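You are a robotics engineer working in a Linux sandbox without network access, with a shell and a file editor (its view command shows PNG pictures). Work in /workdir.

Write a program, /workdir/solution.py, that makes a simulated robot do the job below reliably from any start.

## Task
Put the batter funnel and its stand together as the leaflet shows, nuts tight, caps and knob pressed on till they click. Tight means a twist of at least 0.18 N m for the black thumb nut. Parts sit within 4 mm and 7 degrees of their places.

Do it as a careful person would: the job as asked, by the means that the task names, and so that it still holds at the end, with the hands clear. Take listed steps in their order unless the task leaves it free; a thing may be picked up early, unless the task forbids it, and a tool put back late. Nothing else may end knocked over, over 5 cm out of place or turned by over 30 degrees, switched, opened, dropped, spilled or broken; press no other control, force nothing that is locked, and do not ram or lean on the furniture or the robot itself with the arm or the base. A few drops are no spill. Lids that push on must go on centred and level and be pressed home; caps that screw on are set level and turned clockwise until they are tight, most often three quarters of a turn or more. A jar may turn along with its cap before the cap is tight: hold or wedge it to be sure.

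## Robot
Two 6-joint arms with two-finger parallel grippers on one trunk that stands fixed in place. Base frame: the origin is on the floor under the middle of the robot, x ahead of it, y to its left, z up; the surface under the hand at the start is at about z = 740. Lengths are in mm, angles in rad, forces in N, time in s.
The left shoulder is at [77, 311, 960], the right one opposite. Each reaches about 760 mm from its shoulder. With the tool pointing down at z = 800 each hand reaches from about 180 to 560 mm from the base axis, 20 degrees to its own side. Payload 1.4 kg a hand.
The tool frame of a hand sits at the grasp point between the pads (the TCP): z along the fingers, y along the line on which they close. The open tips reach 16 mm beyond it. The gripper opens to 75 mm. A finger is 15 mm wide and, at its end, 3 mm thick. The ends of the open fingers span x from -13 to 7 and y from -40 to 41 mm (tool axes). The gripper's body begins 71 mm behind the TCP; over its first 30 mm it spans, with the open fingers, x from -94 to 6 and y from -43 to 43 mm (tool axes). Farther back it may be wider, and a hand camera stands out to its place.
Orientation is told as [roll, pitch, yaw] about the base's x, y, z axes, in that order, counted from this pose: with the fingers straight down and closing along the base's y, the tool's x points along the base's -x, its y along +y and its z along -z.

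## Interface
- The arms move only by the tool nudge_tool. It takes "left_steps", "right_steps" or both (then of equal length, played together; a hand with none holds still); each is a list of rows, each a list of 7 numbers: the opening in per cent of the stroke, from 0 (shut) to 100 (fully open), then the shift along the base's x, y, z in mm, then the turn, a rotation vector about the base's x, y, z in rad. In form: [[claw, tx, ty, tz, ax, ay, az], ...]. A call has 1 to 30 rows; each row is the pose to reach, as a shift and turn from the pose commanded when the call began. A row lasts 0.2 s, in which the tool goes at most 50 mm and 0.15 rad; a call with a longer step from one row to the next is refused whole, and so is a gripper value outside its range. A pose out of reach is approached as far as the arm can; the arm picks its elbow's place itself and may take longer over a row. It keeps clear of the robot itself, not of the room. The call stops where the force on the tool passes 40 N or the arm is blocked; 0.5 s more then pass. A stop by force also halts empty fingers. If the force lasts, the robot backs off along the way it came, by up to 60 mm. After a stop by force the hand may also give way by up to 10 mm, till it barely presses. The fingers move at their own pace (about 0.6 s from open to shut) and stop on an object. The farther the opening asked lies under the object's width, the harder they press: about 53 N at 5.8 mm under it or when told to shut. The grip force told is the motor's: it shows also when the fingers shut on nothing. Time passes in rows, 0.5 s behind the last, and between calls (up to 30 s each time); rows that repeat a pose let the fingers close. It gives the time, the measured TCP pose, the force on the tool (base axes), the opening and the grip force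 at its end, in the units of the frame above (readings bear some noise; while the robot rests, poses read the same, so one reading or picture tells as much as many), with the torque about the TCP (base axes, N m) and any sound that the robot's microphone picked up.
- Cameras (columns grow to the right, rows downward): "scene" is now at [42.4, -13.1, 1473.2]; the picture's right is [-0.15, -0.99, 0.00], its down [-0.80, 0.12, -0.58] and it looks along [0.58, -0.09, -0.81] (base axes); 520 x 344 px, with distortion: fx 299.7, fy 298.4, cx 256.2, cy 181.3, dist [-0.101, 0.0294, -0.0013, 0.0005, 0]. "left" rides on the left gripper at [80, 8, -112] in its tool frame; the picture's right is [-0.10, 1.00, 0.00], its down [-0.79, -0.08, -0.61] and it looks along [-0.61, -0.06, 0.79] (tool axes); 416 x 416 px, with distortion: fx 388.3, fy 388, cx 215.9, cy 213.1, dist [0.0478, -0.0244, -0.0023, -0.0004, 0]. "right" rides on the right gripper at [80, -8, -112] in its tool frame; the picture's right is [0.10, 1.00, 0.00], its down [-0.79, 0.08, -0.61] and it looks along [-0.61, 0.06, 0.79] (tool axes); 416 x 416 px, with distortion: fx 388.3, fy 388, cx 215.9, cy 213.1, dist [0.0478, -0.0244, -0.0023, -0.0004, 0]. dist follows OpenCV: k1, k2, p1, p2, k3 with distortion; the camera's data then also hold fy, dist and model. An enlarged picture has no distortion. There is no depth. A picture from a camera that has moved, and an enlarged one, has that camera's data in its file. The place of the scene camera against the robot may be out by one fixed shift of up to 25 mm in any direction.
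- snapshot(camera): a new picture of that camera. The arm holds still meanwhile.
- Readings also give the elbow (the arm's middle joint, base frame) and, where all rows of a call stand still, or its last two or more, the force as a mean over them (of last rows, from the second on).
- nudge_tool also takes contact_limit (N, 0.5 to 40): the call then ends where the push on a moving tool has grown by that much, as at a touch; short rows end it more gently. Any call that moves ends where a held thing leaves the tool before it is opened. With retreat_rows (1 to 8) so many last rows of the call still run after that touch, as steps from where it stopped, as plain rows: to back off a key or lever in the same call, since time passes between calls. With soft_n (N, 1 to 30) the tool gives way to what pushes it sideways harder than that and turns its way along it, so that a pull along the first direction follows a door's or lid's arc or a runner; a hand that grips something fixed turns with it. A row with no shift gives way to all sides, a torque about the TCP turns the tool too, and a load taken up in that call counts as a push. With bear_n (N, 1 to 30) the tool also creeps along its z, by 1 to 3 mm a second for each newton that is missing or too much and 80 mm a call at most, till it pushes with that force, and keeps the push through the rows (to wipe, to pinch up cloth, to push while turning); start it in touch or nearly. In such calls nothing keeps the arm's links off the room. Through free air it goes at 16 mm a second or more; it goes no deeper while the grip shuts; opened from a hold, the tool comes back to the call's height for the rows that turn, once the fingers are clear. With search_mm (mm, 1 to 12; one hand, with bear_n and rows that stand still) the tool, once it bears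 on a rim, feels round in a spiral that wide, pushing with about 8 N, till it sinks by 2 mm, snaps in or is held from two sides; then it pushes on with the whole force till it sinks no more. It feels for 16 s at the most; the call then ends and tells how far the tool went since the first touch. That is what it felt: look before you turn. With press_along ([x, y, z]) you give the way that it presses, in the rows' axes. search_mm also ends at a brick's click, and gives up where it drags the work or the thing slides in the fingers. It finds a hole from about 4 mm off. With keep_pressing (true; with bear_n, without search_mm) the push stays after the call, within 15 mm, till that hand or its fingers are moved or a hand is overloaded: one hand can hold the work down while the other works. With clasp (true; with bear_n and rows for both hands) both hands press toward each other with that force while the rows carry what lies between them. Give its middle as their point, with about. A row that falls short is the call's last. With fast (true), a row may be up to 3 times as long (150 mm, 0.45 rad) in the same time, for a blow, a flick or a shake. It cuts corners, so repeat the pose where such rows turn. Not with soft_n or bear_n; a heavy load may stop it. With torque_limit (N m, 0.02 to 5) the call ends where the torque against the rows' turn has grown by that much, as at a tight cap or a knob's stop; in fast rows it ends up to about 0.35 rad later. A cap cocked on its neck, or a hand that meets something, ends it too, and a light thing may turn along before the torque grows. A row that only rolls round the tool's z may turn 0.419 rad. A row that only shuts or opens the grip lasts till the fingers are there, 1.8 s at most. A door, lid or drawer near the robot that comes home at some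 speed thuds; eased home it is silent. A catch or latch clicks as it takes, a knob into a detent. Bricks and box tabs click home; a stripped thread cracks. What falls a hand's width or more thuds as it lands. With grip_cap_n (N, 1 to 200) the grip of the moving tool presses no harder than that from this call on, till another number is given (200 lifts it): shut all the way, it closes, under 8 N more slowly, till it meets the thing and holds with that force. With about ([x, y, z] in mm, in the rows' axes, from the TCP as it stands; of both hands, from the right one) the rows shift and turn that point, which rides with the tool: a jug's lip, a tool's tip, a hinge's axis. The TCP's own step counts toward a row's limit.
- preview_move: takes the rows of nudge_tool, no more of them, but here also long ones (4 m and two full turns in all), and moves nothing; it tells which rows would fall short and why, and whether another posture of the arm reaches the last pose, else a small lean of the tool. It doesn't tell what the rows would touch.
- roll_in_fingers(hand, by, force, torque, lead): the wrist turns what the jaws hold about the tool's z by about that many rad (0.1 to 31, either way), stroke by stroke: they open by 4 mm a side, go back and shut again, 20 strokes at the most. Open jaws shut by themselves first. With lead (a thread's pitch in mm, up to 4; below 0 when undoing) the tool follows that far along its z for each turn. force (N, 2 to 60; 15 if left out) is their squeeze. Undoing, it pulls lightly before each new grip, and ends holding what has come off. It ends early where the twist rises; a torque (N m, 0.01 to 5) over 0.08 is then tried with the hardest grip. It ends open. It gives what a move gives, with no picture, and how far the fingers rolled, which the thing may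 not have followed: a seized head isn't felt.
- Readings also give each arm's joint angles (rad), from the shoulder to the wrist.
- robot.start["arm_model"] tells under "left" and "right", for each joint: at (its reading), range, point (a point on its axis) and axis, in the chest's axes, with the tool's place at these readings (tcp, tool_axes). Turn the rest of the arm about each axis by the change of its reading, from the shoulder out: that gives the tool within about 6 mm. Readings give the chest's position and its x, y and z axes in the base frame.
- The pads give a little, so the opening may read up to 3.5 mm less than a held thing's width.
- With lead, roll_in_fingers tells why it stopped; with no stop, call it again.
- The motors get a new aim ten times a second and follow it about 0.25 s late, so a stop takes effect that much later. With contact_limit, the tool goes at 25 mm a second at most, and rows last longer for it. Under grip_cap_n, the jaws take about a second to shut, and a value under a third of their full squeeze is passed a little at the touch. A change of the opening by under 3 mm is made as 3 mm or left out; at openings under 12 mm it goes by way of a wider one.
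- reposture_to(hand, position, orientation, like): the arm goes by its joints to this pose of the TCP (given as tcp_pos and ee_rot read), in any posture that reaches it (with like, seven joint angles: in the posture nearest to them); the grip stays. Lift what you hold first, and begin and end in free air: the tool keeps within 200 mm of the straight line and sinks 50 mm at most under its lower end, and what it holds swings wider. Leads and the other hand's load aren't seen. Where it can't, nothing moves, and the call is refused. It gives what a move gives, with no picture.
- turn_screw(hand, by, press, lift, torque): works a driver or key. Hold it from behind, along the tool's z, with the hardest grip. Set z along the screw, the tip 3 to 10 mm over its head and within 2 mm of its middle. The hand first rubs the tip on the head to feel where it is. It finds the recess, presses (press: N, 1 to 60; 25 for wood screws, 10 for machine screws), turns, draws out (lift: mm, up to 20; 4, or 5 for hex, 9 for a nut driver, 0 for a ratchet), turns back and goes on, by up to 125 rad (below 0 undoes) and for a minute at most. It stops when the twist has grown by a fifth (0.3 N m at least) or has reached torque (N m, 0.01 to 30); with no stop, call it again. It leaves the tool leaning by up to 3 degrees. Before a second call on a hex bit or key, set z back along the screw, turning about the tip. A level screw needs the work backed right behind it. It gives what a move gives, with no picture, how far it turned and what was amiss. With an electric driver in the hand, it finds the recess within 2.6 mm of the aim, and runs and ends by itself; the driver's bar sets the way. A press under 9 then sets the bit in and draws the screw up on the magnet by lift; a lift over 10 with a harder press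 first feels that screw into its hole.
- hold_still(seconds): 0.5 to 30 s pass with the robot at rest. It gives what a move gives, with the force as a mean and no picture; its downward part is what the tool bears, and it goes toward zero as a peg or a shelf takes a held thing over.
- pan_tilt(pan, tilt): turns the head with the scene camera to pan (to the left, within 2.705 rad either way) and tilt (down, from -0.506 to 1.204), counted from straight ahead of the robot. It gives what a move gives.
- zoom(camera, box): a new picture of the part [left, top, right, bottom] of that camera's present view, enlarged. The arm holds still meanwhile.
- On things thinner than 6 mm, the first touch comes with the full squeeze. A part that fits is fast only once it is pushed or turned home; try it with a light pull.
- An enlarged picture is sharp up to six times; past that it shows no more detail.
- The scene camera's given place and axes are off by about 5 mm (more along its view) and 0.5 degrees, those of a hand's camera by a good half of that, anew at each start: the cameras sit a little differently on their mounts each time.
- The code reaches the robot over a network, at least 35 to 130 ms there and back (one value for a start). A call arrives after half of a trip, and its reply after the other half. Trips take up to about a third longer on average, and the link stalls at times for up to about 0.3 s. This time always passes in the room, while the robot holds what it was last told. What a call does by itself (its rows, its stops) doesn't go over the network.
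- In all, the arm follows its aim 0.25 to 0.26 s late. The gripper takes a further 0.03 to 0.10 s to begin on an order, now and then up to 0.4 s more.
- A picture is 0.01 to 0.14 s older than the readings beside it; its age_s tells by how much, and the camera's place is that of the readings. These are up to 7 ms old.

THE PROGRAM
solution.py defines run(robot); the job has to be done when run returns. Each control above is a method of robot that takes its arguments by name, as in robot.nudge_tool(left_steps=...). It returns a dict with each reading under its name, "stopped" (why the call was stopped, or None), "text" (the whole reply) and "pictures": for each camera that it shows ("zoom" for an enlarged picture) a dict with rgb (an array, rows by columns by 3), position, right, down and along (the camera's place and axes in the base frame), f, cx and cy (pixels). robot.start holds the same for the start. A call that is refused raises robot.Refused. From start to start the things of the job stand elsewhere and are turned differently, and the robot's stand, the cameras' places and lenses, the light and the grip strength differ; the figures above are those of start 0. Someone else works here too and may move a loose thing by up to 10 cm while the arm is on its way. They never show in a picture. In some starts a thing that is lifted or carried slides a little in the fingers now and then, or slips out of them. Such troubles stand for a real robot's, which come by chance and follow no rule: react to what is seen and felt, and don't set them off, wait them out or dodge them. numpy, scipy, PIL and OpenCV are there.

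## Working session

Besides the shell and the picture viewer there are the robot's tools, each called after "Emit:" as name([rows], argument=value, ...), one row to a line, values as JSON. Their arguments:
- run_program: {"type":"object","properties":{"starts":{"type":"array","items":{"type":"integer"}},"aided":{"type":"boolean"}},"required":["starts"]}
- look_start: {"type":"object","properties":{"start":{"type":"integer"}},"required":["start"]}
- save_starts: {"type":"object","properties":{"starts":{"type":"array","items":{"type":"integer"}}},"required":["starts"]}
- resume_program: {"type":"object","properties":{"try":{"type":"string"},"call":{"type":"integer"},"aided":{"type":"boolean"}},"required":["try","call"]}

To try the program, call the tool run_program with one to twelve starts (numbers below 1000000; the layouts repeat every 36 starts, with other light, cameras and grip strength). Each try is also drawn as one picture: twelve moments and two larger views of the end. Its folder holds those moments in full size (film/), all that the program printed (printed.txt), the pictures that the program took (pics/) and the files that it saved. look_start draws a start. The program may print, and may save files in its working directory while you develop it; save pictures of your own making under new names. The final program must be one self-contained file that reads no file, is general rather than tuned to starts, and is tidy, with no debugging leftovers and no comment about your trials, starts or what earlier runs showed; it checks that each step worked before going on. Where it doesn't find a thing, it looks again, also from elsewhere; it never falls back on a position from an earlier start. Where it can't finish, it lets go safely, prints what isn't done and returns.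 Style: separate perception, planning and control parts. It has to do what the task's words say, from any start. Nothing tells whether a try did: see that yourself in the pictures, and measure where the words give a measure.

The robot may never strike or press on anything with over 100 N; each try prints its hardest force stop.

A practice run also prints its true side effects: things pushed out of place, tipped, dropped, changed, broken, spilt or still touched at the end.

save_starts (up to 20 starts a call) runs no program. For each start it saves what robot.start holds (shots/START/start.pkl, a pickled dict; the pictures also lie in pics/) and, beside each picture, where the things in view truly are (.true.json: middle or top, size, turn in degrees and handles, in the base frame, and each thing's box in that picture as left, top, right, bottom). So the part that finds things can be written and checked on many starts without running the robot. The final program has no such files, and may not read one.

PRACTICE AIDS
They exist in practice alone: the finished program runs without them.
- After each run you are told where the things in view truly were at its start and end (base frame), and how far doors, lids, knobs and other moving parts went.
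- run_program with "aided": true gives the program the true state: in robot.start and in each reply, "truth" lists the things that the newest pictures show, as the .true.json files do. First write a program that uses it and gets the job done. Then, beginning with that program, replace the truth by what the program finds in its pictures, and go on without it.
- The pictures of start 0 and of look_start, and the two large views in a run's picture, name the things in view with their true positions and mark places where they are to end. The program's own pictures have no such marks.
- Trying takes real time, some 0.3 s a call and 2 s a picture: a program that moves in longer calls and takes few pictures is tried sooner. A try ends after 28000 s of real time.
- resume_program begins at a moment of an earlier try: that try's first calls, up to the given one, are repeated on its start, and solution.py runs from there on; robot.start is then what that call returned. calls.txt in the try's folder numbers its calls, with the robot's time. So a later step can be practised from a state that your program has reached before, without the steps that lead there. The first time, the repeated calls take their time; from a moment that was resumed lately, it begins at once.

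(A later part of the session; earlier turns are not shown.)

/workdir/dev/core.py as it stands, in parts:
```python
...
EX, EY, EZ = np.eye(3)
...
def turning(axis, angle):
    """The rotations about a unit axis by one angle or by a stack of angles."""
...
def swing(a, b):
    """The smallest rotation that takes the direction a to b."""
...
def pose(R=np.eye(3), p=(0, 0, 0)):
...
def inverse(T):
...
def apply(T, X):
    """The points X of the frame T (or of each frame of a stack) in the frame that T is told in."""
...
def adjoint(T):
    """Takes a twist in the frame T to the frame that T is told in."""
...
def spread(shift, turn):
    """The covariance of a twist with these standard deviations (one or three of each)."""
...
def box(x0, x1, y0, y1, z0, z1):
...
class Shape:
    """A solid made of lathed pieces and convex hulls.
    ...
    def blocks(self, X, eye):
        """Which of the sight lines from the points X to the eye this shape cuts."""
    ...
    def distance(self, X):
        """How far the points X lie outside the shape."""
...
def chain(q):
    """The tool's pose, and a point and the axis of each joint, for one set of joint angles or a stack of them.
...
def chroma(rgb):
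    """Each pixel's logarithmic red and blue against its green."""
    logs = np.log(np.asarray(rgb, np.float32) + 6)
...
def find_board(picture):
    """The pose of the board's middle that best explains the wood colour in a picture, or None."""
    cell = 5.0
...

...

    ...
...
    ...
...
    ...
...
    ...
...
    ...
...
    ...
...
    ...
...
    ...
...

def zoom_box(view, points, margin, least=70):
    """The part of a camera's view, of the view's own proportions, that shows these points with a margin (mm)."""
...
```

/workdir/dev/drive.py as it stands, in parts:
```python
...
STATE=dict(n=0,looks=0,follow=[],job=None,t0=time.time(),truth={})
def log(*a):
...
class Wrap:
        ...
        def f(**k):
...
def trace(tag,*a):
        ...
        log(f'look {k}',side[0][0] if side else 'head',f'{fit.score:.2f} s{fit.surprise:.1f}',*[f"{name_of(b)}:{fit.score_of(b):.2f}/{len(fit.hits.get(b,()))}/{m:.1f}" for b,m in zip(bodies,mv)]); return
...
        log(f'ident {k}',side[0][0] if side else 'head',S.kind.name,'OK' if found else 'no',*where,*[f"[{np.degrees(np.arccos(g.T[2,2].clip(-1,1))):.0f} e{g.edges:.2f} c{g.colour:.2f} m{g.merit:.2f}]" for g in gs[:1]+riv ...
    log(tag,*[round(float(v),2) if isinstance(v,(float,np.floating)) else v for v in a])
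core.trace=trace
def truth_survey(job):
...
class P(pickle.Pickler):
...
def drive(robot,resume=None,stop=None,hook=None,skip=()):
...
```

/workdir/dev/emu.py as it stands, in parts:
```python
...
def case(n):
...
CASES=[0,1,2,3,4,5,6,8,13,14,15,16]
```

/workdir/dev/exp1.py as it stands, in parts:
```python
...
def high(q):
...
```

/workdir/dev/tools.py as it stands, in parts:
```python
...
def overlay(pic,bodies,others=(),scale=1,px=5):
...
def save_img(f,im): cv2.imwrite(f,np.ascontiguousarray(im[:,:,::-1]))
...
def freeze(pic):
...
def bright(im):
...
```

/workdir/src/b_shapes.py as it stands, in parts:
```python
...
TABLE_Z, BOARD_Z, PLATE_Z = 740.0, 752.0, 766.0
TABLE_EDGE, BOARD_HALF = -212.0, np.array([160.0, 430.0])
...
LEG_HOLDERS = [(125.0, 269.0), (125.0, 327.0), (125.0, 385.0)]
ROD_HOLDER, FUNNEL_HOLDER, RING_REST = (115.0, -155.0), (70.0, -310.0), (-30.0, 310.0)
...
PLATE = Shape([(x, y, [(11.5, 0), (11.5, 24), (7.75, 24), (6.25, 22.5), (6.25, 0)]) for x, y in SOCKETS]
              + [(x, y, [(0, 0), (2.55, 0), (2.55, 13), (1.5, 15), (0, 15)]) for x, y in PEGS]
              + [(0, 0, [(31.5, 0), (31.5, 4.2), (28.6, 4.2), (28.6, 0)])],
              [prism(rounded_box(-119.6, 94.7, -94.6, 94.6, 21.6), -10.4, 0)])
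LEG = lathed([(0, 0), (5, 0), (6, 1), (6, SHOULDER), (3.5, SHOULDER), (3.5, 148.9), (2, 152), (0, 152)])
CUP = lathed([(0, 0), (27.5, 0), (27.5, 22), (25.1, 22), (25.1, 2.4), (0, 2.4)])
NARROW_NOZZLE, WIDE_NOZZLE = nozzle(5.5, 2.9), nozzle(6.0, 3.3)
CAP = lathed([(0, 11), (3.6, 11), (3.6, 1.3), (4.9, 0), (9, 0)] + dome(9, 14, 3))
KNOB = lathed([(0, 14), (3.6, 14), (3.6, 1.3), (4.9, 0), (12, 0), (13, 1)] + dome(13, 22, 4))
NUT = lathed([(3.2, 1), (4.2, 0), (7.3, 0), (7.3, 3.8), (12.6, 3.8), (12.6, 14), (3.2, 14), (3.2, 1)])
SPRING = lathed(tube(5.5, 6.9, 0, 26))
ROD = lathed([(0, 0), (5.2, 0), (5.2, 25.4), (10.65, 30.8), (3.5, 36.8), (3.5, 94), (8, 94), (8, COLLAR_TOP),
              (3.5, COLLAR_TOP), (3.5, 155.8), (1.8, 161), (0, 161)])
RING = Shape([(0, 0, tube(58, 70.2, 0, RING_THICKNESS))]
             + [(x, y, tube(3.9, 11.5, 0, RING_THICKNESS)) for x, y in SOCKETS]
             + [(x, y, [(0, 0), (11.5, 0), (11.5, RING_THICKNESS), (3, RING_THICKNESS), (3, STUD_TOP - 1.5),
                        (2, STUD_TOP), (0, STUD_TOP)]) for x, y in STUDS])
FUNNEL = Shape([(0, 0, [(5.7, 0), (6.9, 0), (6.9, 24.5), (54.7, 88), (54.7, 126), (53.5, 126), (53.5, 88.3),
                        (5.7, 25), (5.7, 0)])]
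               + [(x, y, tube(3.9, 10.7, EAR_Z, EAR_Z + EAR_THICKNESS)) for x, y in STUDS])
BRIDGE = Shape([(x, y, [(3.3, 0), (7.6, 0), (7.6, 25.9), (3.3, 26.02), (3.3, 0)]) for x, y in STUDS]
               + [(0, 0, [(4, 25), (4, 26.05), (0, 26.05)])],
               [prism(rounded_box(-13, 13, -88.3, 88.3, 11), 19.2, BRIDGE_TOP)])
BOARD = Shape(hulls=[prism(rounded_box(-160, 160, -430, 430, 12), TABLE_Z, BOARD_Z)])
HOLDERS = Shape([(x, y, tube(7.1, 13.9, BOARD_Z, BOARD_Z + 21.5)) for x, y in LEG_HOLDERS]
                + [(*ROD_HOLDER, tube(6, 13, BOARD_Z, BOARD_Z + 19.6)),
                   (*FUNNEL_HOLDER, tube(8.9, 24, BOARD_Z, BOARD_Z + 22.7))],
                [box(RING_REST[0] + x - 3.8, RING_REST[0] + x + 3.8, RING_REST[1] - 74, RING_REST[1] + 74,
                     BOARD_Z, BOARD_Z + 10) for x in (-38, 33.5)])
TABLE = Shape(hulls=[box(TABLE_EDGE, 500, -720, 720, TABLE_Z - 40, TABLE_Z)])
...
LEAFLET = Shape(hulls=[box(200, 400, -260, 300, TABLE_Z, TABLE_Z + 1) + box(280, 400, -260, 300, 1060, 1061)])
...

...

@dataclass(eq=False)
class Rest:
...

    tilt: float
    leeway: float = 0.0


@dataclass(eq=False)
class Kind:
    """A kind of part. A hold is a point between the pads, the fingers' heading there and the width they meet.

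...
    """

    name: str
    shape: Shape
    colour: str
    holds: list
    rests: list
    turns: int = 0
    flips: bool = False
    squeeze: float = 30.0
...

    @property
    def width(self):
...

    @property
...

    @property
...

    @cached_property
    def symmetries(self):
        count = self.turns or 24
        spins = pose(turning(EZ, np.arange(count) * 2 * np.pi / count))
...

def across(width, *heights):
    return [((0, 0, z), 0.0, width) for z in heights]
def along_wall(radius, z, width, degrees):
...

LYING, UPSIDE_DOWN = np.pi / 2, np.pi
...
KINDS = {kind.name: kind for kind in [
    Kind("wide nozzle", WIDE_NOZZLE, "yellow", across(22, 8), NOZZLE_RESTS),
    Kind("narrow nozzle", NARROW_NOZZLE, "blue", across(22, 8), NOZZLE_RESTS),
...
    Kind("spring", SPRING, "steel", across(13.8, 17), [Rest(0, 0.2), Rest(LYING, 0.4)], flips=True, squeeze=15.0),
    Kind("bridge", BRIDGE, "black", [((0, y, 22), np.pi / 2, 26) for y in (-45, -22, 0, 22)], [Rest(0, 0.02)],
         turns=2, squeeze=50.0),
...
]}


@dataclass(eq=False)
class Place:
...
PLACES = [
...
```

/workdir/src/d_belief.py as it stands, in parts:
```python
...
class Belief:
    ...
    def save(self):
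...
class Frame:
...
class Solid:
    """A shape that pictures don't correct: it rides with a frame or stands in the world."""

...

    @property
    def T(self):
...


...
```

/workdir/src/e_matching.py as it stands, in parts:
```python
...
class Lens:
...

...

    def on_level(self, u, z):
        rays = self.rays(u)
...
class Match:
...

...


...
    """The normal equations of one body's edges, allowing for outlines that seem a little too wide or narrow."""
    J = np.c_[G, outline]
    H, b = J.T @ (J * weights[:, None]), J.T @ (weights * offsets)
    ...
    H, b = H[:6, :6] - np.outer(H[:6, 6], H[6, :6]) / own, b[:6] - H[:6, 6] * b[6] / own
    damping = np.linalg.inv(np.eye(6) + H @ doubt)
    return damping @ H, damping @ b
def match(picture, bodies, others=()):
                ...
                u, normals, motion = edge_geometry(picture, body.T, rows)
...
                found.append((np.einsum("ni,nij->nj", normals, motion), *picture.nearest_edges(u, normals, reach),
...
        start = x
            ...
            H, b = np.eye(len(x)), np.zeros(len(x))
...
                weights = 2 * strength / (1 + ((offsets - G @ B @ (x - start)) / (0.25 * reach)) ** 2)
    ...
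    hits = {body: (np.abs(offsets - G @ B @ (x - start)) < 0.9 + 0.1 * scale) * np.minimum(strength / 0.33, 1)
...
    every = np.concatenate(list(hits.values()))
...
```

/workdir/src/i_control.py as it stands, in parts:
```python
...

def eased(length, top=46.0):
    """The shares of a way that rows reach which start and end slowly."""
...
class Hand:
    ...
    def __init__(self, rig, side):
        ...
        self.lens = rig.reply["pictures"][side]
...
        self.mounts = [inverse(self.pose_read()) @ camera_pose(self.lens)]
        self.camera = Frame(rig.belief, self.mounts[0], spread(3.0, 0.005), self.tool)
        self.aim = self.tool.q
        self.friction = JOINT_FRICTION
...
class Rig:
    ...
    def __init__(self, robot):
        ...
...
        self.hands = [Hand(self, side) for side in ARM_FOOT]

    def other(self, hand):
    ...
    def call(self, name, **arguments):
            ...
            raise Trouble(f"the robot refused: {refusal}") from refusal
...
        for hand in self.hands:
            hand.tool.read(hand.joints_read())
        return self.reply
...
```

View /workdir/pics/a.png

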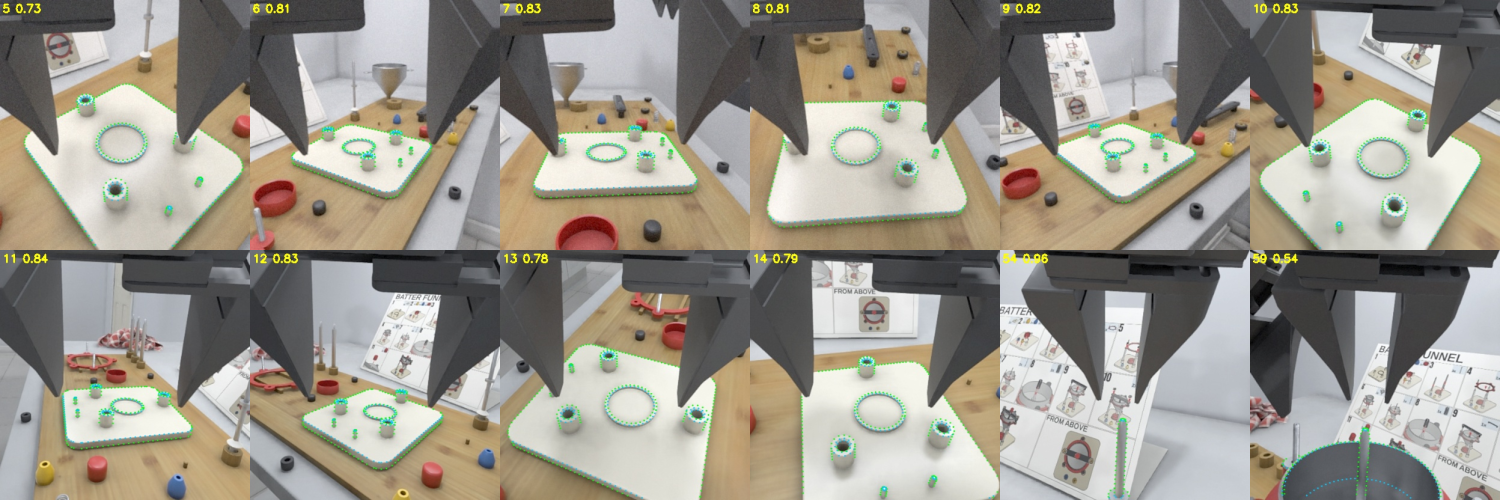

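```bash
cd /workdir; python3 - <<'E'
p='src/b_shapes.py'; s=open(p).read()
s=s.replace("PLATFORM = Shape(hulls=[box(-200, 160, -420, 420, 850, 893)])","PLATFORM = Shape(hulls=[box(-200, 172, -420, 420, 850, 893)])")
s=s.replace("TOWEL = Shape(hulls=[box(20, 340, 500, 690, TABLE_Z, TABLE_Z + 50)])","TOWEL = Shape(hulls=[box(25, 340, 490, 690, TABLE_Z, TABLE_Z + 50)])")
a=s.index("@dataclass(eq=False)\nclass Rest:"); b=s.index("def across(")
s=s[:a]+'''@dataclass(eq=False)
class Rest:
    """A way to lie on a level floor: the tilt from upright and, if a part may be set down so, how far off that."""

    tilt: float
    leeway: float = 0.0


@dataclass(eq=False)
class Kind:
    """A kind of part. A hold is a point between the pads, the fingers' heading there and the width they meet.

    The shape looks the same after each of so many turns about its axis (0: any). Homes are its holders on the board.
    """

    name: str
    shape: Shape
    colour: str
    holds: list
    rests: list
    turns: int = 0
    flips: bool = False
    squeeze: float = 30.0
    homes: tuple = ()

    @property
    def width(self):
        return self.holds[0][2]

    @property
    def size(self):
        return (self.shape.high - self.shape.low).max()

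    @property
    def large(self):
        return self.size > 80

    @cached_property
    def symmetries(self):
        count = self.turns or 24
        spins = pose(turning(EZ, np.arange(count) * 2 * np.pi / count))
        flip = pose(turning(EX, np.pi), self.shape.high[2] * EZ)
        return np.concatenate([spins, spins @ flip]) if self.flips else spins

    def aligned(self, T, like):
        """Of the poses that look the same as T, the one whose axes lie nearest to those of another pose."""
        options = T @ self.symmetries
        T = options[(options[:, :3, :3] * like[:3, :3]).sum((1, 2)).argmax()]
        return T if self.turns else pose(swing(like[:3, 2], T[:3, 2]) @ like[:3, :3], T[:3, 3])

    def orientations(self, tilt, step):
        """The axes of the poses with this tilt, about a step apart."""
        level = abs(np.sin(tilt)) < 0.01
        if level and not self.turns:
            return turning(EY, [tilt])
        whole = 2 * np.pi / (self.turns if level else 1 + self.flips)
        headings = turning(EZ, np.linspace(0, whole, int(whole / step) + 1, endpoint=False))
        spins = turning(EZ, [0.0] if level or not self.turns else [-0.6, 0.0, 0.6])
        return (headings[:, None] @ turning(EY, tilt) @ spins).reshape(-1, 3, 3)

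    def centred(self, R, middle):
        return pose(R, middle - R @ self.shape.middle)

    def half_height(self, R):
        return -((self.shape.skin - self.shape.middle) @ R[2]).min()


'''+s[b:]
a=s.index("LYING, UPSIDE_DOWN ="); b=s.index("@dataclass(eq=False)\nclass Place:")
s=s[:a]+'''LYING, UPSIDE_DOWN = np.pi / 2, np.pi
NOZZLE_RESTS = [Rest(0, 0.55), Rest(LYING), Rest(1.97, 0.2), Rest(UPSIDE_DOWN)]
CAP_RESTS = [Rest(0, 0.5), Rest(LYING, 0.37), Rest(UPSIDE_DOWN)]
RING_HOLDS = along_wall(64, 3.5, 12, [side * a for side in (1, -1) for a in (25, 45, 65, 112, 160)] + [180])
KINDS = {kind.name: kind for kind in [
    Kind("wide nozzle", WIDE_NOZZLE, "yellow", across(22, 8), NOZZLE_RESTS),
    Kind("narrow nozzle", NARROW_NOZZLE, "blue", across(22, 8), NOZZLE_RESTS),
    Kind("drip cup", CUP, "red", across(55, 13), [Rest(0, 0.55), Rest(LYING, 0.2), Rest(UPSIDE_DOWN)], squeeze=15.0),
    Kind("leg", LEG, "steel", across(12, 115, 90), [Rest(LYING, 0.02)], homes=[(*xy, BOARD_Z) for xy in LEG_HOLDERS]),
    Kind("carrier ring", RING, "red", RING_HOLDS, [Rest(0, 0.02)], turns=1, squeeze=50.0, homes=[(*RING_REST, BOARD_Z + 10)]),
    Kind("cap", CAP, "black", across(18, 8), CAP_RESTS, squeeze=50.0),
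    Kind("funnel", FUNNEL, "steel", along_wall(54.1, 120, 3, range(-60, 61, 15)), [Rest(0), Rest(1.08, 0.02)], turns=2,
         squeeze=50.0, homes=[(*FUNNEL_HOLDER, BOARD_Z)]),
    Kind("valve rod", ROD, "steel", across(7, 147), [Rest(LYING, 0.02)], homes=[(*ROD_HOLDER, BOARD_Z)]),
    Kind("spring", SPRING, "steel", across(13.8, 17), [Rest(0, 0.2), Rest(LYING, 0.4)], flips=True, squeeze=15.0),
    Kind("bridge", BRIDGE, "black", [((0, y, 22), np.pi / 2, 26) for y in (-45, -22, 0, 22)], [Rest(0, 0.02)],
         turns=2, squeeze=50.0),
    Kind("thumb nut", NUT, "black", across(25, 10), [Rest(0, 0.37), Rest(LYING, 0.2), Rest(UPSIDE_DOWN)], squeeze=50.0),
    Kind("knob", KNOB, "red", across(26, 12), CAP_RESTS, squeeze=50.0),
]}


'''+s[b:]
open(p,'w').write(s)

p='src/e_matching.py'; s=open(p).read()
s=s.replace('''def edge_information(G, offsets, weights, outline, scale):
    """The normal equations of one body's edges, allowing for outlines that seem a little too wide or narrow."""
''','''def shape_doubt(picture, body, rows):
    """The covariance of the twist that small errors of a shape can feign: mostly a shift along the line of sight."""
    sight = rows[:, :3].mean(0) - apply(inverse(body.T), picture.T[:3, 3])
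    extent = rows[:, :3].std(0).max() + 1
    along = np.r_[sight * 0.12 / extent, 0, 0, 0]
    A = adjoint(pose(p=rows[:, :3].mean(0)))
    return A @ spread(0.07, 0.0003 + 0.06 / extent) @ A.T + np.outer(along, along)


def edge_information(G, offsets, weights, outline, scale, doubt):
    """The normal equations of one body's edges, allowing for outlines that seem a little too wide or narrow."""
''').replace("H @ spread(0.07, 0.0006))","H @ doubt)")
s=s.replace("rows[:, 9], scale, B, body))","rows[:, 9], scale, shape_doubt(picture, body, rows), B, body))")
s=s.replace("for G, offsets, strength, outline, scale, B, _ in found:","for G, offsets, strength, outline, scale, doubt, B, _ in found:").replace("weights, outline, scale)\n                H +=","weights, outline, scale, doubt)\n                H +=")
s=s.replace("for G, offsets, strength, _, scale, B, body in found}","for G, offsets, strength, _, scale, _, B, body in found}")
s=s.replace('''    def on_level(self, u, z):''','''    def scale_at(self, point):
        """Pixels for each mm at a point."""
        return self.f[0] / max(self.depth(point), 50)

    def on_level(self, u, z):''').replace("scale = picture.f[0] / max(picture.depth(apply(body.T, body.shape.middle)), 50)","scale = picture.scale_at(apply(body.T, body.shape.middle))")
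open(p,'w').write(s)

p='src/d_belief.py'; s=open(p).read()
s=s.replace('''    """A shape that pictures don't correct: it rides with a frame or stands in the world."""

    def __init__(self, shape, frame=None):
        self.shape, self.frame = shape, frame

    @property
    def T(self):
        return np.eye(4) if self.frame is None else self.frame.T
''','''    """A shape that pictures don't correct: it rides with a frame or stands in the world."""

    def __init__(self, shape, frame=None, at=np.eye(4)):
        self.shape, self.frame, self.at = shape, frame, at

    @property
    def T(self):
        return self.at if self.frame is None else self.frame.T
''')
open(p,'w').write(s)
E
git init -q . 2>/dev/null; printf 'runs\nshots\npics\nstart0\n__pycache__\n' > .gitignore
mv src/g_planning.py src/h_planning.py; mv src/h_control.py src/i_control.py; mv src/i_job.py src/j_job.py; rm src/f_scene.py
cat > src/f_finding.py <<'E'
# ======================================================================================
# Perception: finding things by their colour and outline
# ======================================================================================

FIXED = np.zeros((6, 6))
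LEANS = (0.35, 0.7, 1.1, 1.95, 2.35, 2.75)


def chroma(rgb):
    """Each pixel's logarithmic red and blue against its green."""
    logs = np.log(np.asarray(rgb, np.float32) + 6)
    return logs[..., [0, 2]] - logs[..., 1:2]


def colour_cast(rgb):
    """The chroma of grey in a wide view, most of which is the grey room."""
    tints = chroma(cv2.blur(np.asarray(rgb), (5, 5))).reshape(-1, 2)
    cast = np.zeros(2)
    for within in (0.3, 0.15, 0.1):
        cast = np.median(tints[np.abs(tints - cast).max(1) <= max(within, np.abs(tints - cast).max(1).min())], axis=0)
    return cast


def colour_map(picture, cast, colour):
    """How much each pixel looks like a part of this colour, from -1 to 1."""
    rgb = cv2.GaussianBlur(picture.rgb, (0, 0), 0.8)
    red, blue = np.moveaxis(chroma(rgb) - cast, -1, 0)
    shade = np.log(rgb.max(2) + 6.0)
    shade = np.percentile(shade, 80) - shade
    likeness = {"red": (red - 0.48) / 0.15,
                "blue": (blue - red - 0.45) / 0.2,
                "yellow": (-blue - 0.78) / 0.15,
                "black": np.minimum((shade - 0.5 + 0.5 * np.minimum(blue, 0)) / 0.2, (0.35 - np.maximum(red, blue)) / 0.1),
                "steel": (0.25 - np.hypot(red, blue)) / 0.1}[colour]
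    return np.clip(likeness, -1, 1).astype(np.float32)


def find_board(picture):
    """The pose of the board's middle that best explains the wood colour in a picture, or None."""
    cell = 5.0
    x, y = np.meshgrid(np.arange(50, 950, cell), np.arange(-900, 900, cell), indexing="ij")
    u = picture.project(np.stack([x, y, np.full_like(x, BOARD_Z)], -1)).astype(np.float32)
    tint = chroma(cv2.GaussianBlur(picture.rgb, (0, 0), 1.0)) @ np.float32([1, -1])
    wood = cv2.remap(np.float32(tint - np.median(tint) > 0.35), u, None, cv2.INTER_LINEAR)
    cells = np.stack(np.meshgrid(np.arange(-260, 261, cell), np.arange(-500, 501, cell), indexing="ij"), -1)
    best = (0.45, None)
    for yaw in np.radians(np.arange(-12, 13, 2)):
        local = cells @ turning(EZ, yaw)[:2, :2]
        plate = (local > PLATE.low[:2]).all(-1) & (local < PLATE.high[:2]).all(-1)
        template = np.float32((np.abs(local) < BOARD_HALF).all(-1) & ~plate)
        _, score, _, (column, row) = cv2.minMaxLoc(cv2.matchTemplate(wood, template, cv2.TM_CCOEFF_NORMED))
        if score > best[0]:
            best = (score, pose(turning(EZ, yaw), [x[row, column] + 260, y[row, column] + 500, 0]))
    return best[1]


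def values_at(maps, layer, u):
    where = np.rint(u).astype(int)
    return maps[layer, np.clip(where[..., 1], 0, maps.shape[1] - 1), np.clip(where[..., 0], 0, maps.shape[2] - 1)]


@dataclass
class Guess:
    """A pose that a part may have, how far off it may be, and how much less likely it is than a plain rest."""

    T: np.ndarray
    shift: tuple
    turn: tuple
    handicap: float = 0.0
    edges: float = 0.0
    colour: float = 0.0
    merit: float = -np.inf


class Search:
    """A picture in which a part is looked for. What known things cover says nothing for or against it."""

    def __init__(self, scene, eye, picture, part):
        self.scene, self.picture, self.part, self.kind = scene, picture, part, part.kind
        self.eye = picture.T[:3, 3]
        grid = np.stack(np.meshgrid(*[np.arange(1.5, n, 4) for n in picture.size]), -1)
        X = picture.on_level(grid.reshape(-1, 2), BOARD_Z)
        free = (picture.depth(X) > 0) & (X[:, :2] > TABLE.low[:2] - 12).all(1) & (X[:, :2] < TABLE.high[:2]).all(1)
        free[free] = unhidden(X[free], self.eye, scene.coverings(part))
        free = cv2.erode(np.float32(free).reshape(grid.shape[:2]), np.ones((3, 3)))
        self.free = cv2.resize(free, None, fx=4, fy=4)[:picture.size[1], :picture.size[0]]
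        self.colours = colour_map(picture, eye.cast, self.kind.colour) * self.free

    def spots(self):
        """Points, the likeliest first, where the picture shows something of the part's colour and size."""
        picture, kind = self.picture, self.kind
        evidence, least = np.maximum(self.colours, 0), 0.05 if kind.large else 0.2
        if kind.colour == "steel":
            evidence, least = evidence * picture.edge_maps(1).max(0), 0.012 if kind.large else 0.1
        middle = picture.on_level(picture.size / 2, BOARD_Z)[0]
        sigma = min(kind.size / 3.5 * picture.scale_at(middle), 70)
        density = cv2.GaussianBlur(evidence, (0, 0), sigma)
        peaks = np.argwhere((density == cv2.dilate(density, np.ones((int(2 * sigma) | 1,) * 2))) & (density > least))
        peaks = peaks[np.argsort(-density[tuple(peaks.T)])[:8]]
        height = max(kind.half_height(turning(EY, rest.tilt)) for rest in kind.rests)
        return list(picture.on_level(peaks[:, ::-1], BOARD_Z + height)) if len(peaks) else []

    def on_sight_line(self, point, z):
        return self.eye + (point - self.eye) * (z - self.eye[2]) / (point[2] - self.eye[2])

    def outline(self, T):
        """The edge samples of the part in a pose, their normals, and which of them bound its silhouette."""
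        picture, shape = self.picture, self.kind.shape
        scale = picture.scale_at(apply(T, shape.middle))
        rows = visible_edges(picture, Solid(shape, at=T), [], max(self.kind.size * scale / 22, 3))
        u, normals, _ = edge_geometry(picture, T, rows)
        eye, beside = apply(inverse(T), self.eye), rows[:, :3] + 1.5 * rows[:, 6:9]
        return u, normals, (rows[:, 9] > 0) & ~shape.blocks(2 * beside - eye, eye), scale

    def colour_step(self, u, normals, scale):
        """How well the part's colour lies inside these samples of a silhouette and not outside, from -1 to 1."""
        if self.kind.colour == "steel" or len(normals) == 0:
            return np.zeros(u.shape[:-2])
        inside, outside = (values_at(self.colours[None], 0, u + side * (1.3 * scale + 1) * normals) for side in (-1, 1))
        return (inside - outside).mean(-1) / 2

    def slide(self, R, point, reach):
        """The best match of the part's edges, with these axes, near a point's sight line: its worth and middle."""
        point = self.on_sight_line(point, self.scene.floor_at(point) + self.kind.half_height(R))
        u, normals, bounds, scale = self.outline(self.kind.centred(R, point))
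        if len(u) < 12:
            return -np.inf, point
        shrink = int(np.clip(2 ** np.round(np.log2(scale * np.clip(self.kind.size / 25, 0.9, 3.5))), 1, 8))
        steps = np.arange(-int(reach * scale / shrink), int(reach * scale / shrink) + 1) * shrink
        shifts = np.stack(np.meshgrid(steps, steps), -1).reshape(-1, 1, 2)
        direction = np.rint(np.arctan2(normals[:, 1], normals[:, 0]) / (np.pi / 8)).astype(int) % 8
        edges = values_at(self.picture.edge_maps(shrink), direction, (u + shifts + 0.5) / shrink - 0.5)
        worth = edges.mean(1) + 0.4 * self.colour_step(u[bounds] + shifts, normals[bounds], scale)
        best = worth.argmax()
        return worth[best], self.picture.on_level(self.picture.project(point) + shifts[best, 0], point[2])[0]

    def level_guesses(self, R, point):
        kind, guesses = self.kind, []
        for floor in (PLATE_Z, BOARD_Z, TABLE_Z):
            middle = self.on_sight_line(point, floor + kind.half_height(R))
            if floor in self.scene.floor_at(middle + 2.5 * np.array([EX, -EX, EY, -EY])):
                doubts = ((5, 5, 4), (0.05, 0.05, 0.08)) if kind.large else ((1.5, 1.5, 0.6), (0.015, 0.015, 0.2))
                guesses.append(Guess(kind.centred(R, middle), *doubts))
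        return guesses

    def leaning_guesses(self, R, point):
        """The pose with these axes that has one side on a step and the other on the floor below, if there is one."""
        skin = (self.kind.shape.skin - self.kind.shape.middle) @ R.T
        middles = np.array([self.on_sight_line(point, z + self.kind.half_height(R)) for z in (TABLE_Z, BOARD_Z)])
        floors = self.scene.floor_at(middles[:, None] + skin)
        gaps = np.where(floors > floors.min(1, keepdims=True), middles[:, None, 2] + skin[:, 2] - floors, np.inf).min(1)
        fits = (np.abs(gaps) < 4.5) & (floors.min(1) == (TABLE_Z, BOARD_Z))
        return [Guess(self.kind.centred(R, middle), (1.5, 1.5, 1.5), (0.14, 0.14, 0.2), 0.07) for middle in middles[fits]]

    def guesses(self, point, reach):
        """The likeliest poses of a part that shows near this point."""
        kind, step = self.kind, np.clip(16 / self.kind.size, 0.1, 0.4)
        around = point + (kind.size / 2 + 18) * np.array([EX, -EX, EY, -EY])
        families = [([rest.tilt], self.level_guesses, 2) for rest in kind.rests]
        if not kind.large and np.ptp(self.scene.floor_at(around)) > 0:
            families.append((LEANS, self.leaning_guesses, 4))
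        guesses = []
        for tilts, settle, count in families:
            slid = [(*self.slide(R, point, reach), R) for tilt in tilts for R in kind.orientations(tilt, step)]
            slid = sorted((s for s in slid if s[0] > 0.1), key=lambda s: -s[0])
            settled = (settle(R, middle) for _, middle, R in slid[:25])
            guesses += sum(itertools.islice(filter(None, settled), count + (tilts[0] > 0)), [])
        return guesses

    def fit(self, guess):
        self.part.lay(guess.T, guess.shift, guess.turn)
        return match(self.picture, [self.part], self.scene.blockers())

    def rate(self, guess):
        """Fit the part's edges from a guess on, and tell how well that explains the picture."""
        fit, belief = self.fit(guess), self.part.belief
        if fit.count >= 20:
            saved = belief.save()
            belief.restore(saved, fit.change)
            T = self.picture.T @ inverse(self.picture.camera.T) @ self.part.T
            belief.restore(saved)
            u, normals, bounds, scale = self.outline(T)
            if len(u) and values_at(self.free[None], 0, u).mean() > 0.3 and self.scene.has_room(self.part, T):
                guess.edges, guess.colour = fit.score, float(self.colour_step(u[bounds], normals[bounds], scale))
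                length = fit.count * 4 / scale / (4 * self.kind.size)
                guess.merit = fit.score + 0.25 * length * (fit.score - 0.45) + 0.5 * guess.colour - guess.handicap
        return guess

    def identify(self, guesses):
        """Take the best of the guesses for the part's pose, if it is good enough."""
        best = max(map(self.rate, guesses), key=lambda guess: guess.merit, default=None)
        found = best is not None and best.edges > 0.45 and (self.kind.colour == "steel" or best.colour > 0.3)
        trace('identify', self, guesses, best, found)  #DEV
        self.part.state = "loose" if found and self.fit(best).accept() else "missing"
        return self.part.state == "loose"
E
cat > src/g_scene.py <<'E'
# ======================================================================================
# Perception: the board and the parts on it
# ======================================================================================


def zoom_box(view, points, margin, least=70):
    """The part of a camera's view, of the view's own proportions, that shows these points with a margin (mm)."""
    points = np.atleast_2d(points)
    u = view.project(points)
    span = np.ptp(u, axis=0) + 2 * margin * view.scale_at(points.mean(0))
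    size = view.size * np.clip((span / view.size).max(), least / view.size[0], 1)
    corner = np.clip((u.min(0) + u.max(0) - size) / 2, 0, view.size - size)
    return None if size[0] > 0.85 * view.size[0] else np.r_[corner, corner + size]


class Part(Body):
    """One part of the job: missing, loose, held or fitted."""

    def __init__(self, belief, kind):
        super().__init__(belief, kind.shape, np.eye(4), FIXED)
        self.kind, self.state = kind, "missing"

    @property
    def middle(self):
        return apply(self.T, self.shape.middle)

    @property
    def corners(self):
        return apply(self.T, self.shape.corners)

    def play(self, shift, turn, axes=np.eye(3), about=None):
        """The covariance of shifts and turns along these world axes, about a point of the part (else its middle)."""
        A = adjoint(pose(self.T[:3, :3].T @ axes, self.shape.middle if about is None else about))
        if self.kind.turns == 0:
            A[5] = 0
        return A @ spread(shift, turn) @ A.T

    def lay(self, T, shift, turn):
        """Believe that the part lies loose about here. On its side it may have rolled."""
        self.reset(T, FIXED)
        self.loosen(self.play(shift, turn) + self.play(0.0, [0, 0, 0.3 * np.hypot(*T[:2, 2])], T[:3, :3]))
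        self.state = "loose"


class Scene:
    """Everything on the table, as far as it is known."""

    def __init__(self, rig):
        belief = rig.belief
        self.rig = rig
        self.plate = Body(belief, PLATE, pose(p=PLATE_Z * EZ), FIXED)
        self.board = Body(belief, BOARD, np.eye(4), spread([1.0, 1.0, 0.5], [0.0005, 0.0005, 0.002]))
        self.holders = Body(belief, HOLDERS, np.eye(4), spread([0.7, 0.7, 0.2], 0.0005), self.board)
        self.platform = Solid(PLATFORM, rig.base)
        self.floors = [self.board, Solid(TABLE), self.platform]
        self.furniture = [self.holders, Solid(LEAFLET), Solid(TOWEL)]
        self.parts = [Part(belief, KINDS[place.kind]) for place in PLACES]
        self.hints = []

    def known(self, but=None):
        return [p for p in self.parts if p.state != "missing" and p is not but]

    def loose(self, kind):
        return [p for p in self.parts if p.state == "loose" and p.kind is kind]

    def obstacles(self, but=None):
        return [*self.floors, self.plate, *self.furniture, *(p for p in self.known(but) if p.state != "held")]

    def blockers(self):
        return [self.board, self.plate, self.holders, self.platform, *self.known(), *self.rig.hands]

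    def coverings(self, but):
        return [self.platform, *self.furniture, *self.known(but), *self.rig.hands]

    def floor_at(self, X):
        """The height of the plate, board or table under these points."""
        local = apply(inverse(self.plate.T), X)[..., :2]
        on_plate = ((local > PLATE.low[:2]) & (local < PLATE.high[:2])).all(-1)
        on_board = (np.abs(np.asarray(X)[..., :2]) < BOARD_HALF).all(-1)
        return np.where(on_plate, PLATE_Z, np.where(on_board, BOARD_Z, TABLE_Z))

    def has_room(self, part, T):
        """Whether a part in this pose would stay out of the other parts."""
        skin = apply(T, part.shape.skin)
        near = [p for p in self.known(part) if np.linalg.norm(p.middle - skin.mean(0)) < (p.kind.size + part.kind.size) * 0.7]
        return all((p.shape.distance(apply(inverse(p.T), skin)) < 0.5).mean() < 0.2 for p in near)

    def look(self, eye, bodies, points=None, margin=15.0, jolt=None):
        """Take a picture with a hand's camera or the head's, enlarged round the points, and fit the bodies to it.

        If the first body fits badly, it may have had a jolt: a twist with this covariance.
        """
        picture = eye.picture(None if points is None else zoom_box(eye.view(), points, margin))
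        fit, belief = match(picture, bodies, self.blockers()), self.rig.belief
        if jolt is not None and fit.score_of(bodies[0]) < 0.7:
            before = belief.P.copy()
            bodies[0].loosen(jolt)
            wider = match(picture, bodies, self.blockers())
            if wider.score_of(bodies[0]) > max(fit.score_of(bodies[0]) + 0.1, 0.45):
                trace('jolt', fit.score_of(bodies[0]), wider.score_of(bodies[0]))  #DEV
                fit = wider
            else:
                belief.P = before
        trace('look', picture, bodies, self.blockers(), fit)  #DEV
        return fit

    def examine(self, eye, part, point, reach, guesses=()):
        """Find out from an enlarged picture whether the part lies near a point, and how."""
        picture = eye.picture(zoom_box(eye.view(), point, 0.6 * part.kind.size + reach + 6))
        part.state = "missing"
        search = Search(self, eye, picture, part)
        return search.identify([*guesses, *(search.guesses(point, reach) if reach else [])])

    def in_holder(self, eye, part):
        """Look for a missing part in its holders."""
        for home in part.kind.homes:
            poses = [pose(R, apply(self.holders.T, home)) for R in part.kind.orientations(0, 0.4)[:8]]
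            guesses = [Guess(T, (1.5, 1.5, 0.8), (0.02, 0.02, 0.15)) for T in poses if self.has_room(part, T)]
            if guesses and self.examine(eye, part, apply(poses[0], part.shape.middle), 0, guesses):
                return True
        return False

    def scan(self, eye, boxes):
        """Look for the missing parts, the largest first, in these parts of a camera's view."""
        pictures = [eye.picture(box) for box in boxes]
        for kind in sorted(KINDS.values(), key=lambda kind: -kind.size):
            missing, tried = [p for p in self.parts if p.kind is kind and p.state == "missing"], []
            spots = [Search(self, eye, picture, missing[0]).spots() for picture in pictures] if missing else []
            for spot in itertools.chain(*itertools.zip_longest(*spots)):
                if missing and spot is not None and all(np.linalg.norm(spot - other) > kind.size / 2 for other in tried):
                    tried.append(spot)
                    if self.examine(eye, missing[0], spot, 0.3 * kind.size + 3):
                        missing.pop(0)
                    else:
                        self.hints.append((kind, spot))

    def survey(self):
        """With the head's camera, check that the loose parts lie where they did, and look for the missing ones."""
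        rig, view = self.rig, self.rig.view()
        self.hints = []
        for part in [p for p in self.parts if p.state == "loose"]:
            part.loosen(part.play([1.0, 1.0, 0.2], [0.004, 0.004, 0.03]))
            fit = self.look(rig, [part], part.corners)
            if fit.count >= 20 and not fit.accept(0.45):
                self.hints.append((part.kind, part.middle))
                part.state = "missing"
        for part in self.parts:
            if part.state == "missing":
                self.in_holder(rig, part)
        middles = [(x, y, BOARD_Z) for x in (-95, 135) for y in (-440, -150, 150, 440)]
        self.scan(rig, [zoom_box(view, middle, 135) for middle in middles])
E
python3 - <<'E'
p='/workdir/src/i_control.py'; s=open(p).read()
a=s.index("def zoom_box("); b=s.index("def eased(")
s=s[:a]+s[b:]
s=s.replace('''        self.mounts = [inverse''','''        self.cast = colour_cast(self.lens["rgb"])
        self.mounts = [inverse''').replace('''        self.hands = [Hand(self, side) for side in ARM_FOOT]
''','''        self.cast = colour_cast(self.lens["rgb"])
        self.sounds = ""
        self.hands = [Hand(self, side) for side in ARM_FOOT]
''').replace('''        for hand in self.hands:
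            hand.tool.read''','''        self.sounds += "".join(line for line in self.reply["text"].splitlines() if line.startswith("heard"))
        for hand in self.hands:
            hand.tool.read''')
open(p,'w').write(s)
p='/workdir/dev/drive.py'; s=open(p).read()
s=s.replace("    if tag=='survey': return truth_survey(a[0])\n",'''    if tag=='identify':
        S,guesses,best,found=a; k=STATE['looks']=STATE['looks']+1; os.makedirs('looks',exist_ok=True); pic=S.picture
        side=[h.side for h in S.scene.rig.hands if h.camera is pic.camera]; im=bright(pic.rgb)
        if best is not None and best.merit>-9:
            fit=S.fit(best); B=pic.camera.belief; saved=B.save(); B.restore(saved,fit.change); pic.T=pic.camera.T; rgb=pic.rgb; pic.rgb=im
            im=overlay(pic,[S.part],S.scene.blockers(),px=7); pic.rgb=rgb; where=(S.part.middle,round(np.degrees(np.arccos(S.part.T[2,2].clip(-1,1))))); B.restore(saved); pic.T=pic.camera.T
        else: where=()
        im=np.ascontiguousarray(im[::-1,::-1] if side else im); cv2.putText(im,f"{k} {S.kind.name} {'' if found else 'NO'}",(4,20),0,.6,(255,255,0),2); save_img(f'looks/{k:03d}.jpg',im)
        if side or STATE.get('keep'): pickle.dump((freeze(pic),S.kind.name,[(g.T,g.edges,g.colour,g.merit) for g in guesses],STATE.get('last_truth')),open(f'looks/{k:03d}.pkl','wb'))
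        gs=sorted([g for g in guesses if g.merit>-9],key=lambda g:-g.merit); rival=[g for g in gs if abs(g.T[:3,2]@best.T[:3,2])<.8 or g.T[:3,2]@best.T[:3,2]<0 and not S.kind.flips][:1]
        log(f'ident {k}',side[0][0] if side else 'head',S.kind.name,'OK' if found else 'no',*where,*[f"[{np.degrees(np.arccos(g.T[2,2].clip(-1,1))):.0f} e{g.edges:.2f} c{g.colour:.2f} m{g.merit:.2f}]" for g in gs[:1]+rival]); return
''')
open(p,'w').write(s)
E
python3 build.py; mkdir -p /tmp/w; cd dev; cat > t10.py <<'E'
from emu import *
import shutil
for n in [int(a) for a in sys.argv[1:]] or CASES:
    d=f'/tmp/w/{n}'; shutil.rmtree(d,True); os.makedirs(d); os.chdir(d); STATE['looks']=0
    job,truth=case(n); STATE['job']=job; STATE['looks']=0; rig=job.rig; old=job.scene; rig.cast=colour_cast(rig.lens['rgb'])
    sc=job.scene=Scene(rig); sc.plate,sc.board,sc.holders=old.plate,old.board,old.holders; sc.floors[0]=sc.board; sc.furniture[0]=sc.holders
    t=time.time(); sc.survey(); out=[]; used=set()
    for p in sc.parts:
        if p.state=='missing': out.append('MISSING '+p.kind.name); continue
        c=[(np.linalg.norm(x[1]-p.middle),x) for x in truth if x[0]==p.kind.name]; tl=np.degrees(np.arccos(p.T[2,2].clip(-1,1)))
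        if not c: continue
        e,x=min(c,key=lambda v:v[0])
        if p.kind.flips: tl=min(tl,180-tl); x=(x[0],x[1],min(x[2],180-x[2]))
        if e>4.5 or abs(tl-x[2])>8: out.append(f'{p.kind.name} {p.middle} err {p.middle-x[1]} tilt {tl:.0f}/{x[2]}')
    print(n,f"{time.time()-t:.0f}s {STATE['looks']} looks",'; '.join(out),flush=True)
E
export OMP_NUM_THREADS=1; python3 t10.py 0 1 2 3 4 5 & python3 t10.py 6 8 13 14 15 16; wait
```

```text
2058 lines
0 18s 25 looks cap [  44.6 -333.1  760.9] err [ 201.6 -214.1    1.9] tilt 90/0; funnel [  30.5 -749.9  773.8] err [ -37.5 -400.9  -41.2] tilt 61/0; spring [-173.4 -295.2  752.4] err [-210.4  -96.2  -12.6] tilt 71/0; thumb nut [176.3 307.3 746.9] err [291.3 577.3 -12.1] tilt 0/0
6 23s 34 looks cap [-166.8  230.   751.8] err [29.2 -9.   4.8] tilt 109/180; cap [-166.8  280.7  751.5] err [29.2 41.7  4.5] tilt 109/180; funnel [-244.1 -285.1  773.4] err [-309.1   74.9  -41.6] tilt 66/0; spring [-157.3 -353.8  758.9] err [16.7 35.2 12.9] tilt 90/90; thumb nut [-173.4   69.8  753.8] err [-58.4 339.8  -5.2] tilt 139/0; thumb nut [-200.5  235.5  752.5] err [-85.5 505.5  -6.5] tilt 90/0
1 18s 24 looks cap [-118.1 -264.   761. ] err [  75.9 -245.    14. ] tilt 90/180; cap [-193.3  -19.3  747. ] err [ 0.7 -0.3  0. ] tilt 1/180; funnel [-241.9 -149.7  788.6] err [-313.9  249.3  -26.4] tilt 68/0; spring [-173.3 -366.5  751.4] err [ -48.3 -167.5  -13.6] tilt 70/0; bridge [ -39.3 -372.8  764.1] err [-2.3  3.2  4.1] tilt 5/5; thumb nut [-205.3  204.7  752.7] err [-90.3 474.7  -6.3] tilt 89/0
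8 22s 25 looks wide nozzle [-135.9 -272.9  763.3] err [-324.9  -45.9   14.3] tilt 1/111; cap [-167.   222.1  751.9] err [-15.   27.1  -7.1] tilt 106/0; funnel [-235.5  300.2  773.6] err [-349.5  659.2  -41.4] tilt 74/0; spring [-175.9 -186.9  750.7] err [ -23.9 -154.9  -14.3] tilt 74/0; bridge [-123.3 -353.9  764.5] err [-1.3  3.1  4.5] tilt 3/5; thumb nut [-157.4  190.7  764.6] err [-22.4 465.7   5.6] tilt 89/0
2 12s 18 looks drip cup [ 68.7 159.2 779.4] err [-63.3 -26.8  16.4] tilt 90/0; cap [   5.7 -446.5  748.9] err [  11.7 -641.5  -10.1] tilt 90/0; cap [-167.4 -292.   752.2] err [-161.4 -487.    -6.8] tilt 113/0; valve rod [ 131.7 -692.5  750.2] err [  16.7 -537.5  -81.8] tilt 90/0; spring [  -1.4 -439.   746.9] err [ 144.6 -400.   -18.1] tilt 90/0; bridge [ -46.6 -292.5  767.8] err [-1.6 17.5  2.8] tilt 0/0; thumb nut [ -37.4 -391.6  759. ] err [-38.4  50.4   6. ] tilt 1/90; MISSING knob
3 19s 23 looks cap [-119.7 -265.5  761. ] err [  27.3 -169.5    2. ] tilt 90/0; cap [ 172.2 -201.6  748.6] err [ 319.2 -105.6  -10.4] tilt 90/0; funnel [-247.6 -199.2  784.6] err [-353.6  188.8  -30.4] tilt 67/0; valve rod [-12.2 -90.9 762.1] err [-127.2   64.1  -69.9] tilt 91/0; spring [-162.2 -362.   747. ] err [-341.2 -158.     1. ] tilt 90/90; bridge [ -46.4 -292.3  767.4] err [-1.4 17.7  2.4] tilt 2/0; thumb nut [ -37.3 -392.4  759.1] err [ 53.7 -36.4   0.1] tilt 1/0; thumb nut [-148.8  -99.3  764.6] err [-33.8 170.7   5.6] tilt 90/0
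13 28s 36 looks wide nozzle [-135.8 -402.9  763.3] err [  21.2 -382.9    0.3] tilt 1/0; drip cup [-147.5  280.6  762.9] err [ 0.5  0.6 -0.1] tilt 178/0; cap [-166.9  332.7  752. ] err [  3.1 207.7   5. ] tilt 109/0; cap [ 169.1 -341.7  751.2] err [ 322.1 -361.7   -7.8] tilt 44/0; cap [-166.7 -399.4  751.3] err [ -13.7 -419.4   -7.7] tilt 109/0; funnel [-235.9  161.3  776.7] err [-293.9  513.3  -38.3] tilt 70/0; spring [-154.8 -234.9  747.2] err [-57.8 -46.9 -17.8] tilt 90/0; thumb nut [-157.5   17.5  764.6] err [-23.5 422.5   5.6] tilt 90/0; thumb nut [139.7 172.  764.7] err [-29.3 515.   12.7] tilt 90/62
4 15s 22 looks cap [  48.9 -686.4  749.2] err [ 221.9 -641.4    0.2] tilt 90/86; cap [-184.8  268.6  747. ] err [ 1.2 -0.4  0. ] tilt 0/180; thumb nut [  61.4 -707.9  752.7] err [ 192.4 -348.9   -6.3] tilt 90/0
14 19s 29 looks drip cup [ 27.1 169.7 763. ] err [ 0.1 -0.3  0. ] tilt 179/0; cap [-126.6  183.3  761. ] err [-1.6 -1.7  2. ] tilt 89/0; cap [ 209.4 -359.7  749.3] err [ 334.4 -544.7   -9.7] tilt 90/0; cap [-119.9 -265.4  761. ] err [   5.1 -450.4    2. ] tilt 90/0; funnel [-247.2 -307.9  784. ] err [-315.2   34.1  -31. ] tilt 67/0; valve rod [-10.6 -90.7 763. ] err [-125.6   64.3  -69. ] tilt 90/0; spring [-162.3 -250.8  747. ] err [-82.3 -72.8 -18. ] tilt 90/0; thumb nut [-170.4  184.1  752.6] err [-55.4 454.1  -6.4] tilt 90/0; thumb nut [-156.2  283.1  764.6] err [-41.2 553.1   5.6] tilt 90/0
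5 20s 32 looks cap [ 64.  148.  761.1] err [-3.  -1.   2.1] tilt 90/0; funnel [-249.3 -309.5  778.5] err [-352.3   13.5  -36.5] tilt 63/0; valve rod [-17.7  90.4 763.1] err [-132.7  245.4  -68.9] tilt 91/0; spring [-155.  -248.   747.4] err [-54.  -46.  -17.6] tilt 90/0
15 23s 37 looks wide nozzle [ -90.1 -437.   749.9] err [ 104.9 -459.     0.9] tilt 113/111; MISSING narrow nozzle; leg [-39.8  87.1 758.6] err [-164.8 -181.9  -69.4] tilt 92/0; cap [-167.   242.6  751.7] err [-30.  -32.4  -7.3] tilt 106/0; cap [-166.8 -296.4  751.5] err [ -24.8 -350.4   -7.5] tilt 106/0; cap [-166.8  -44.5  751.3] err [-24.8 -98.5  -7.7] tilt 106/0; funnel [-234.7  304.2  778.8] err [-349.7  626.2  -36.2] tilt 72/0; spring [-176.2 -234.6  751.1] err [  12.8 -142.6    5.1] tilt 74/90; thumb nut [-148.4   56.5  764.5] err [-48.4 328.5   5.5] tilt 90/0; thumb nut [-139.6  277.6  764.6] err [-39.6 549.6   5.6] tilt 90/0
16 17s 31 looks cap [-110.5 -374.6  761. ] err [  41.5 -230.6    2. ] tilt 90/0; funnel [-241.7 -252.5  787.5] err [-323.7  117.5  -27.5] tilt 67/0; spring [-161.8 -373.6  747. ] err [-199.8 -170.6  -18. ] tilt 90/0; thumb nut [-173.5   37.   752.6] err [-58.5 307.   -6.4] tilt 90/0; thumb nut [ 74.7  -1.3 773. ] err [189.7 268.7  14. ] tilt 0/0
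```

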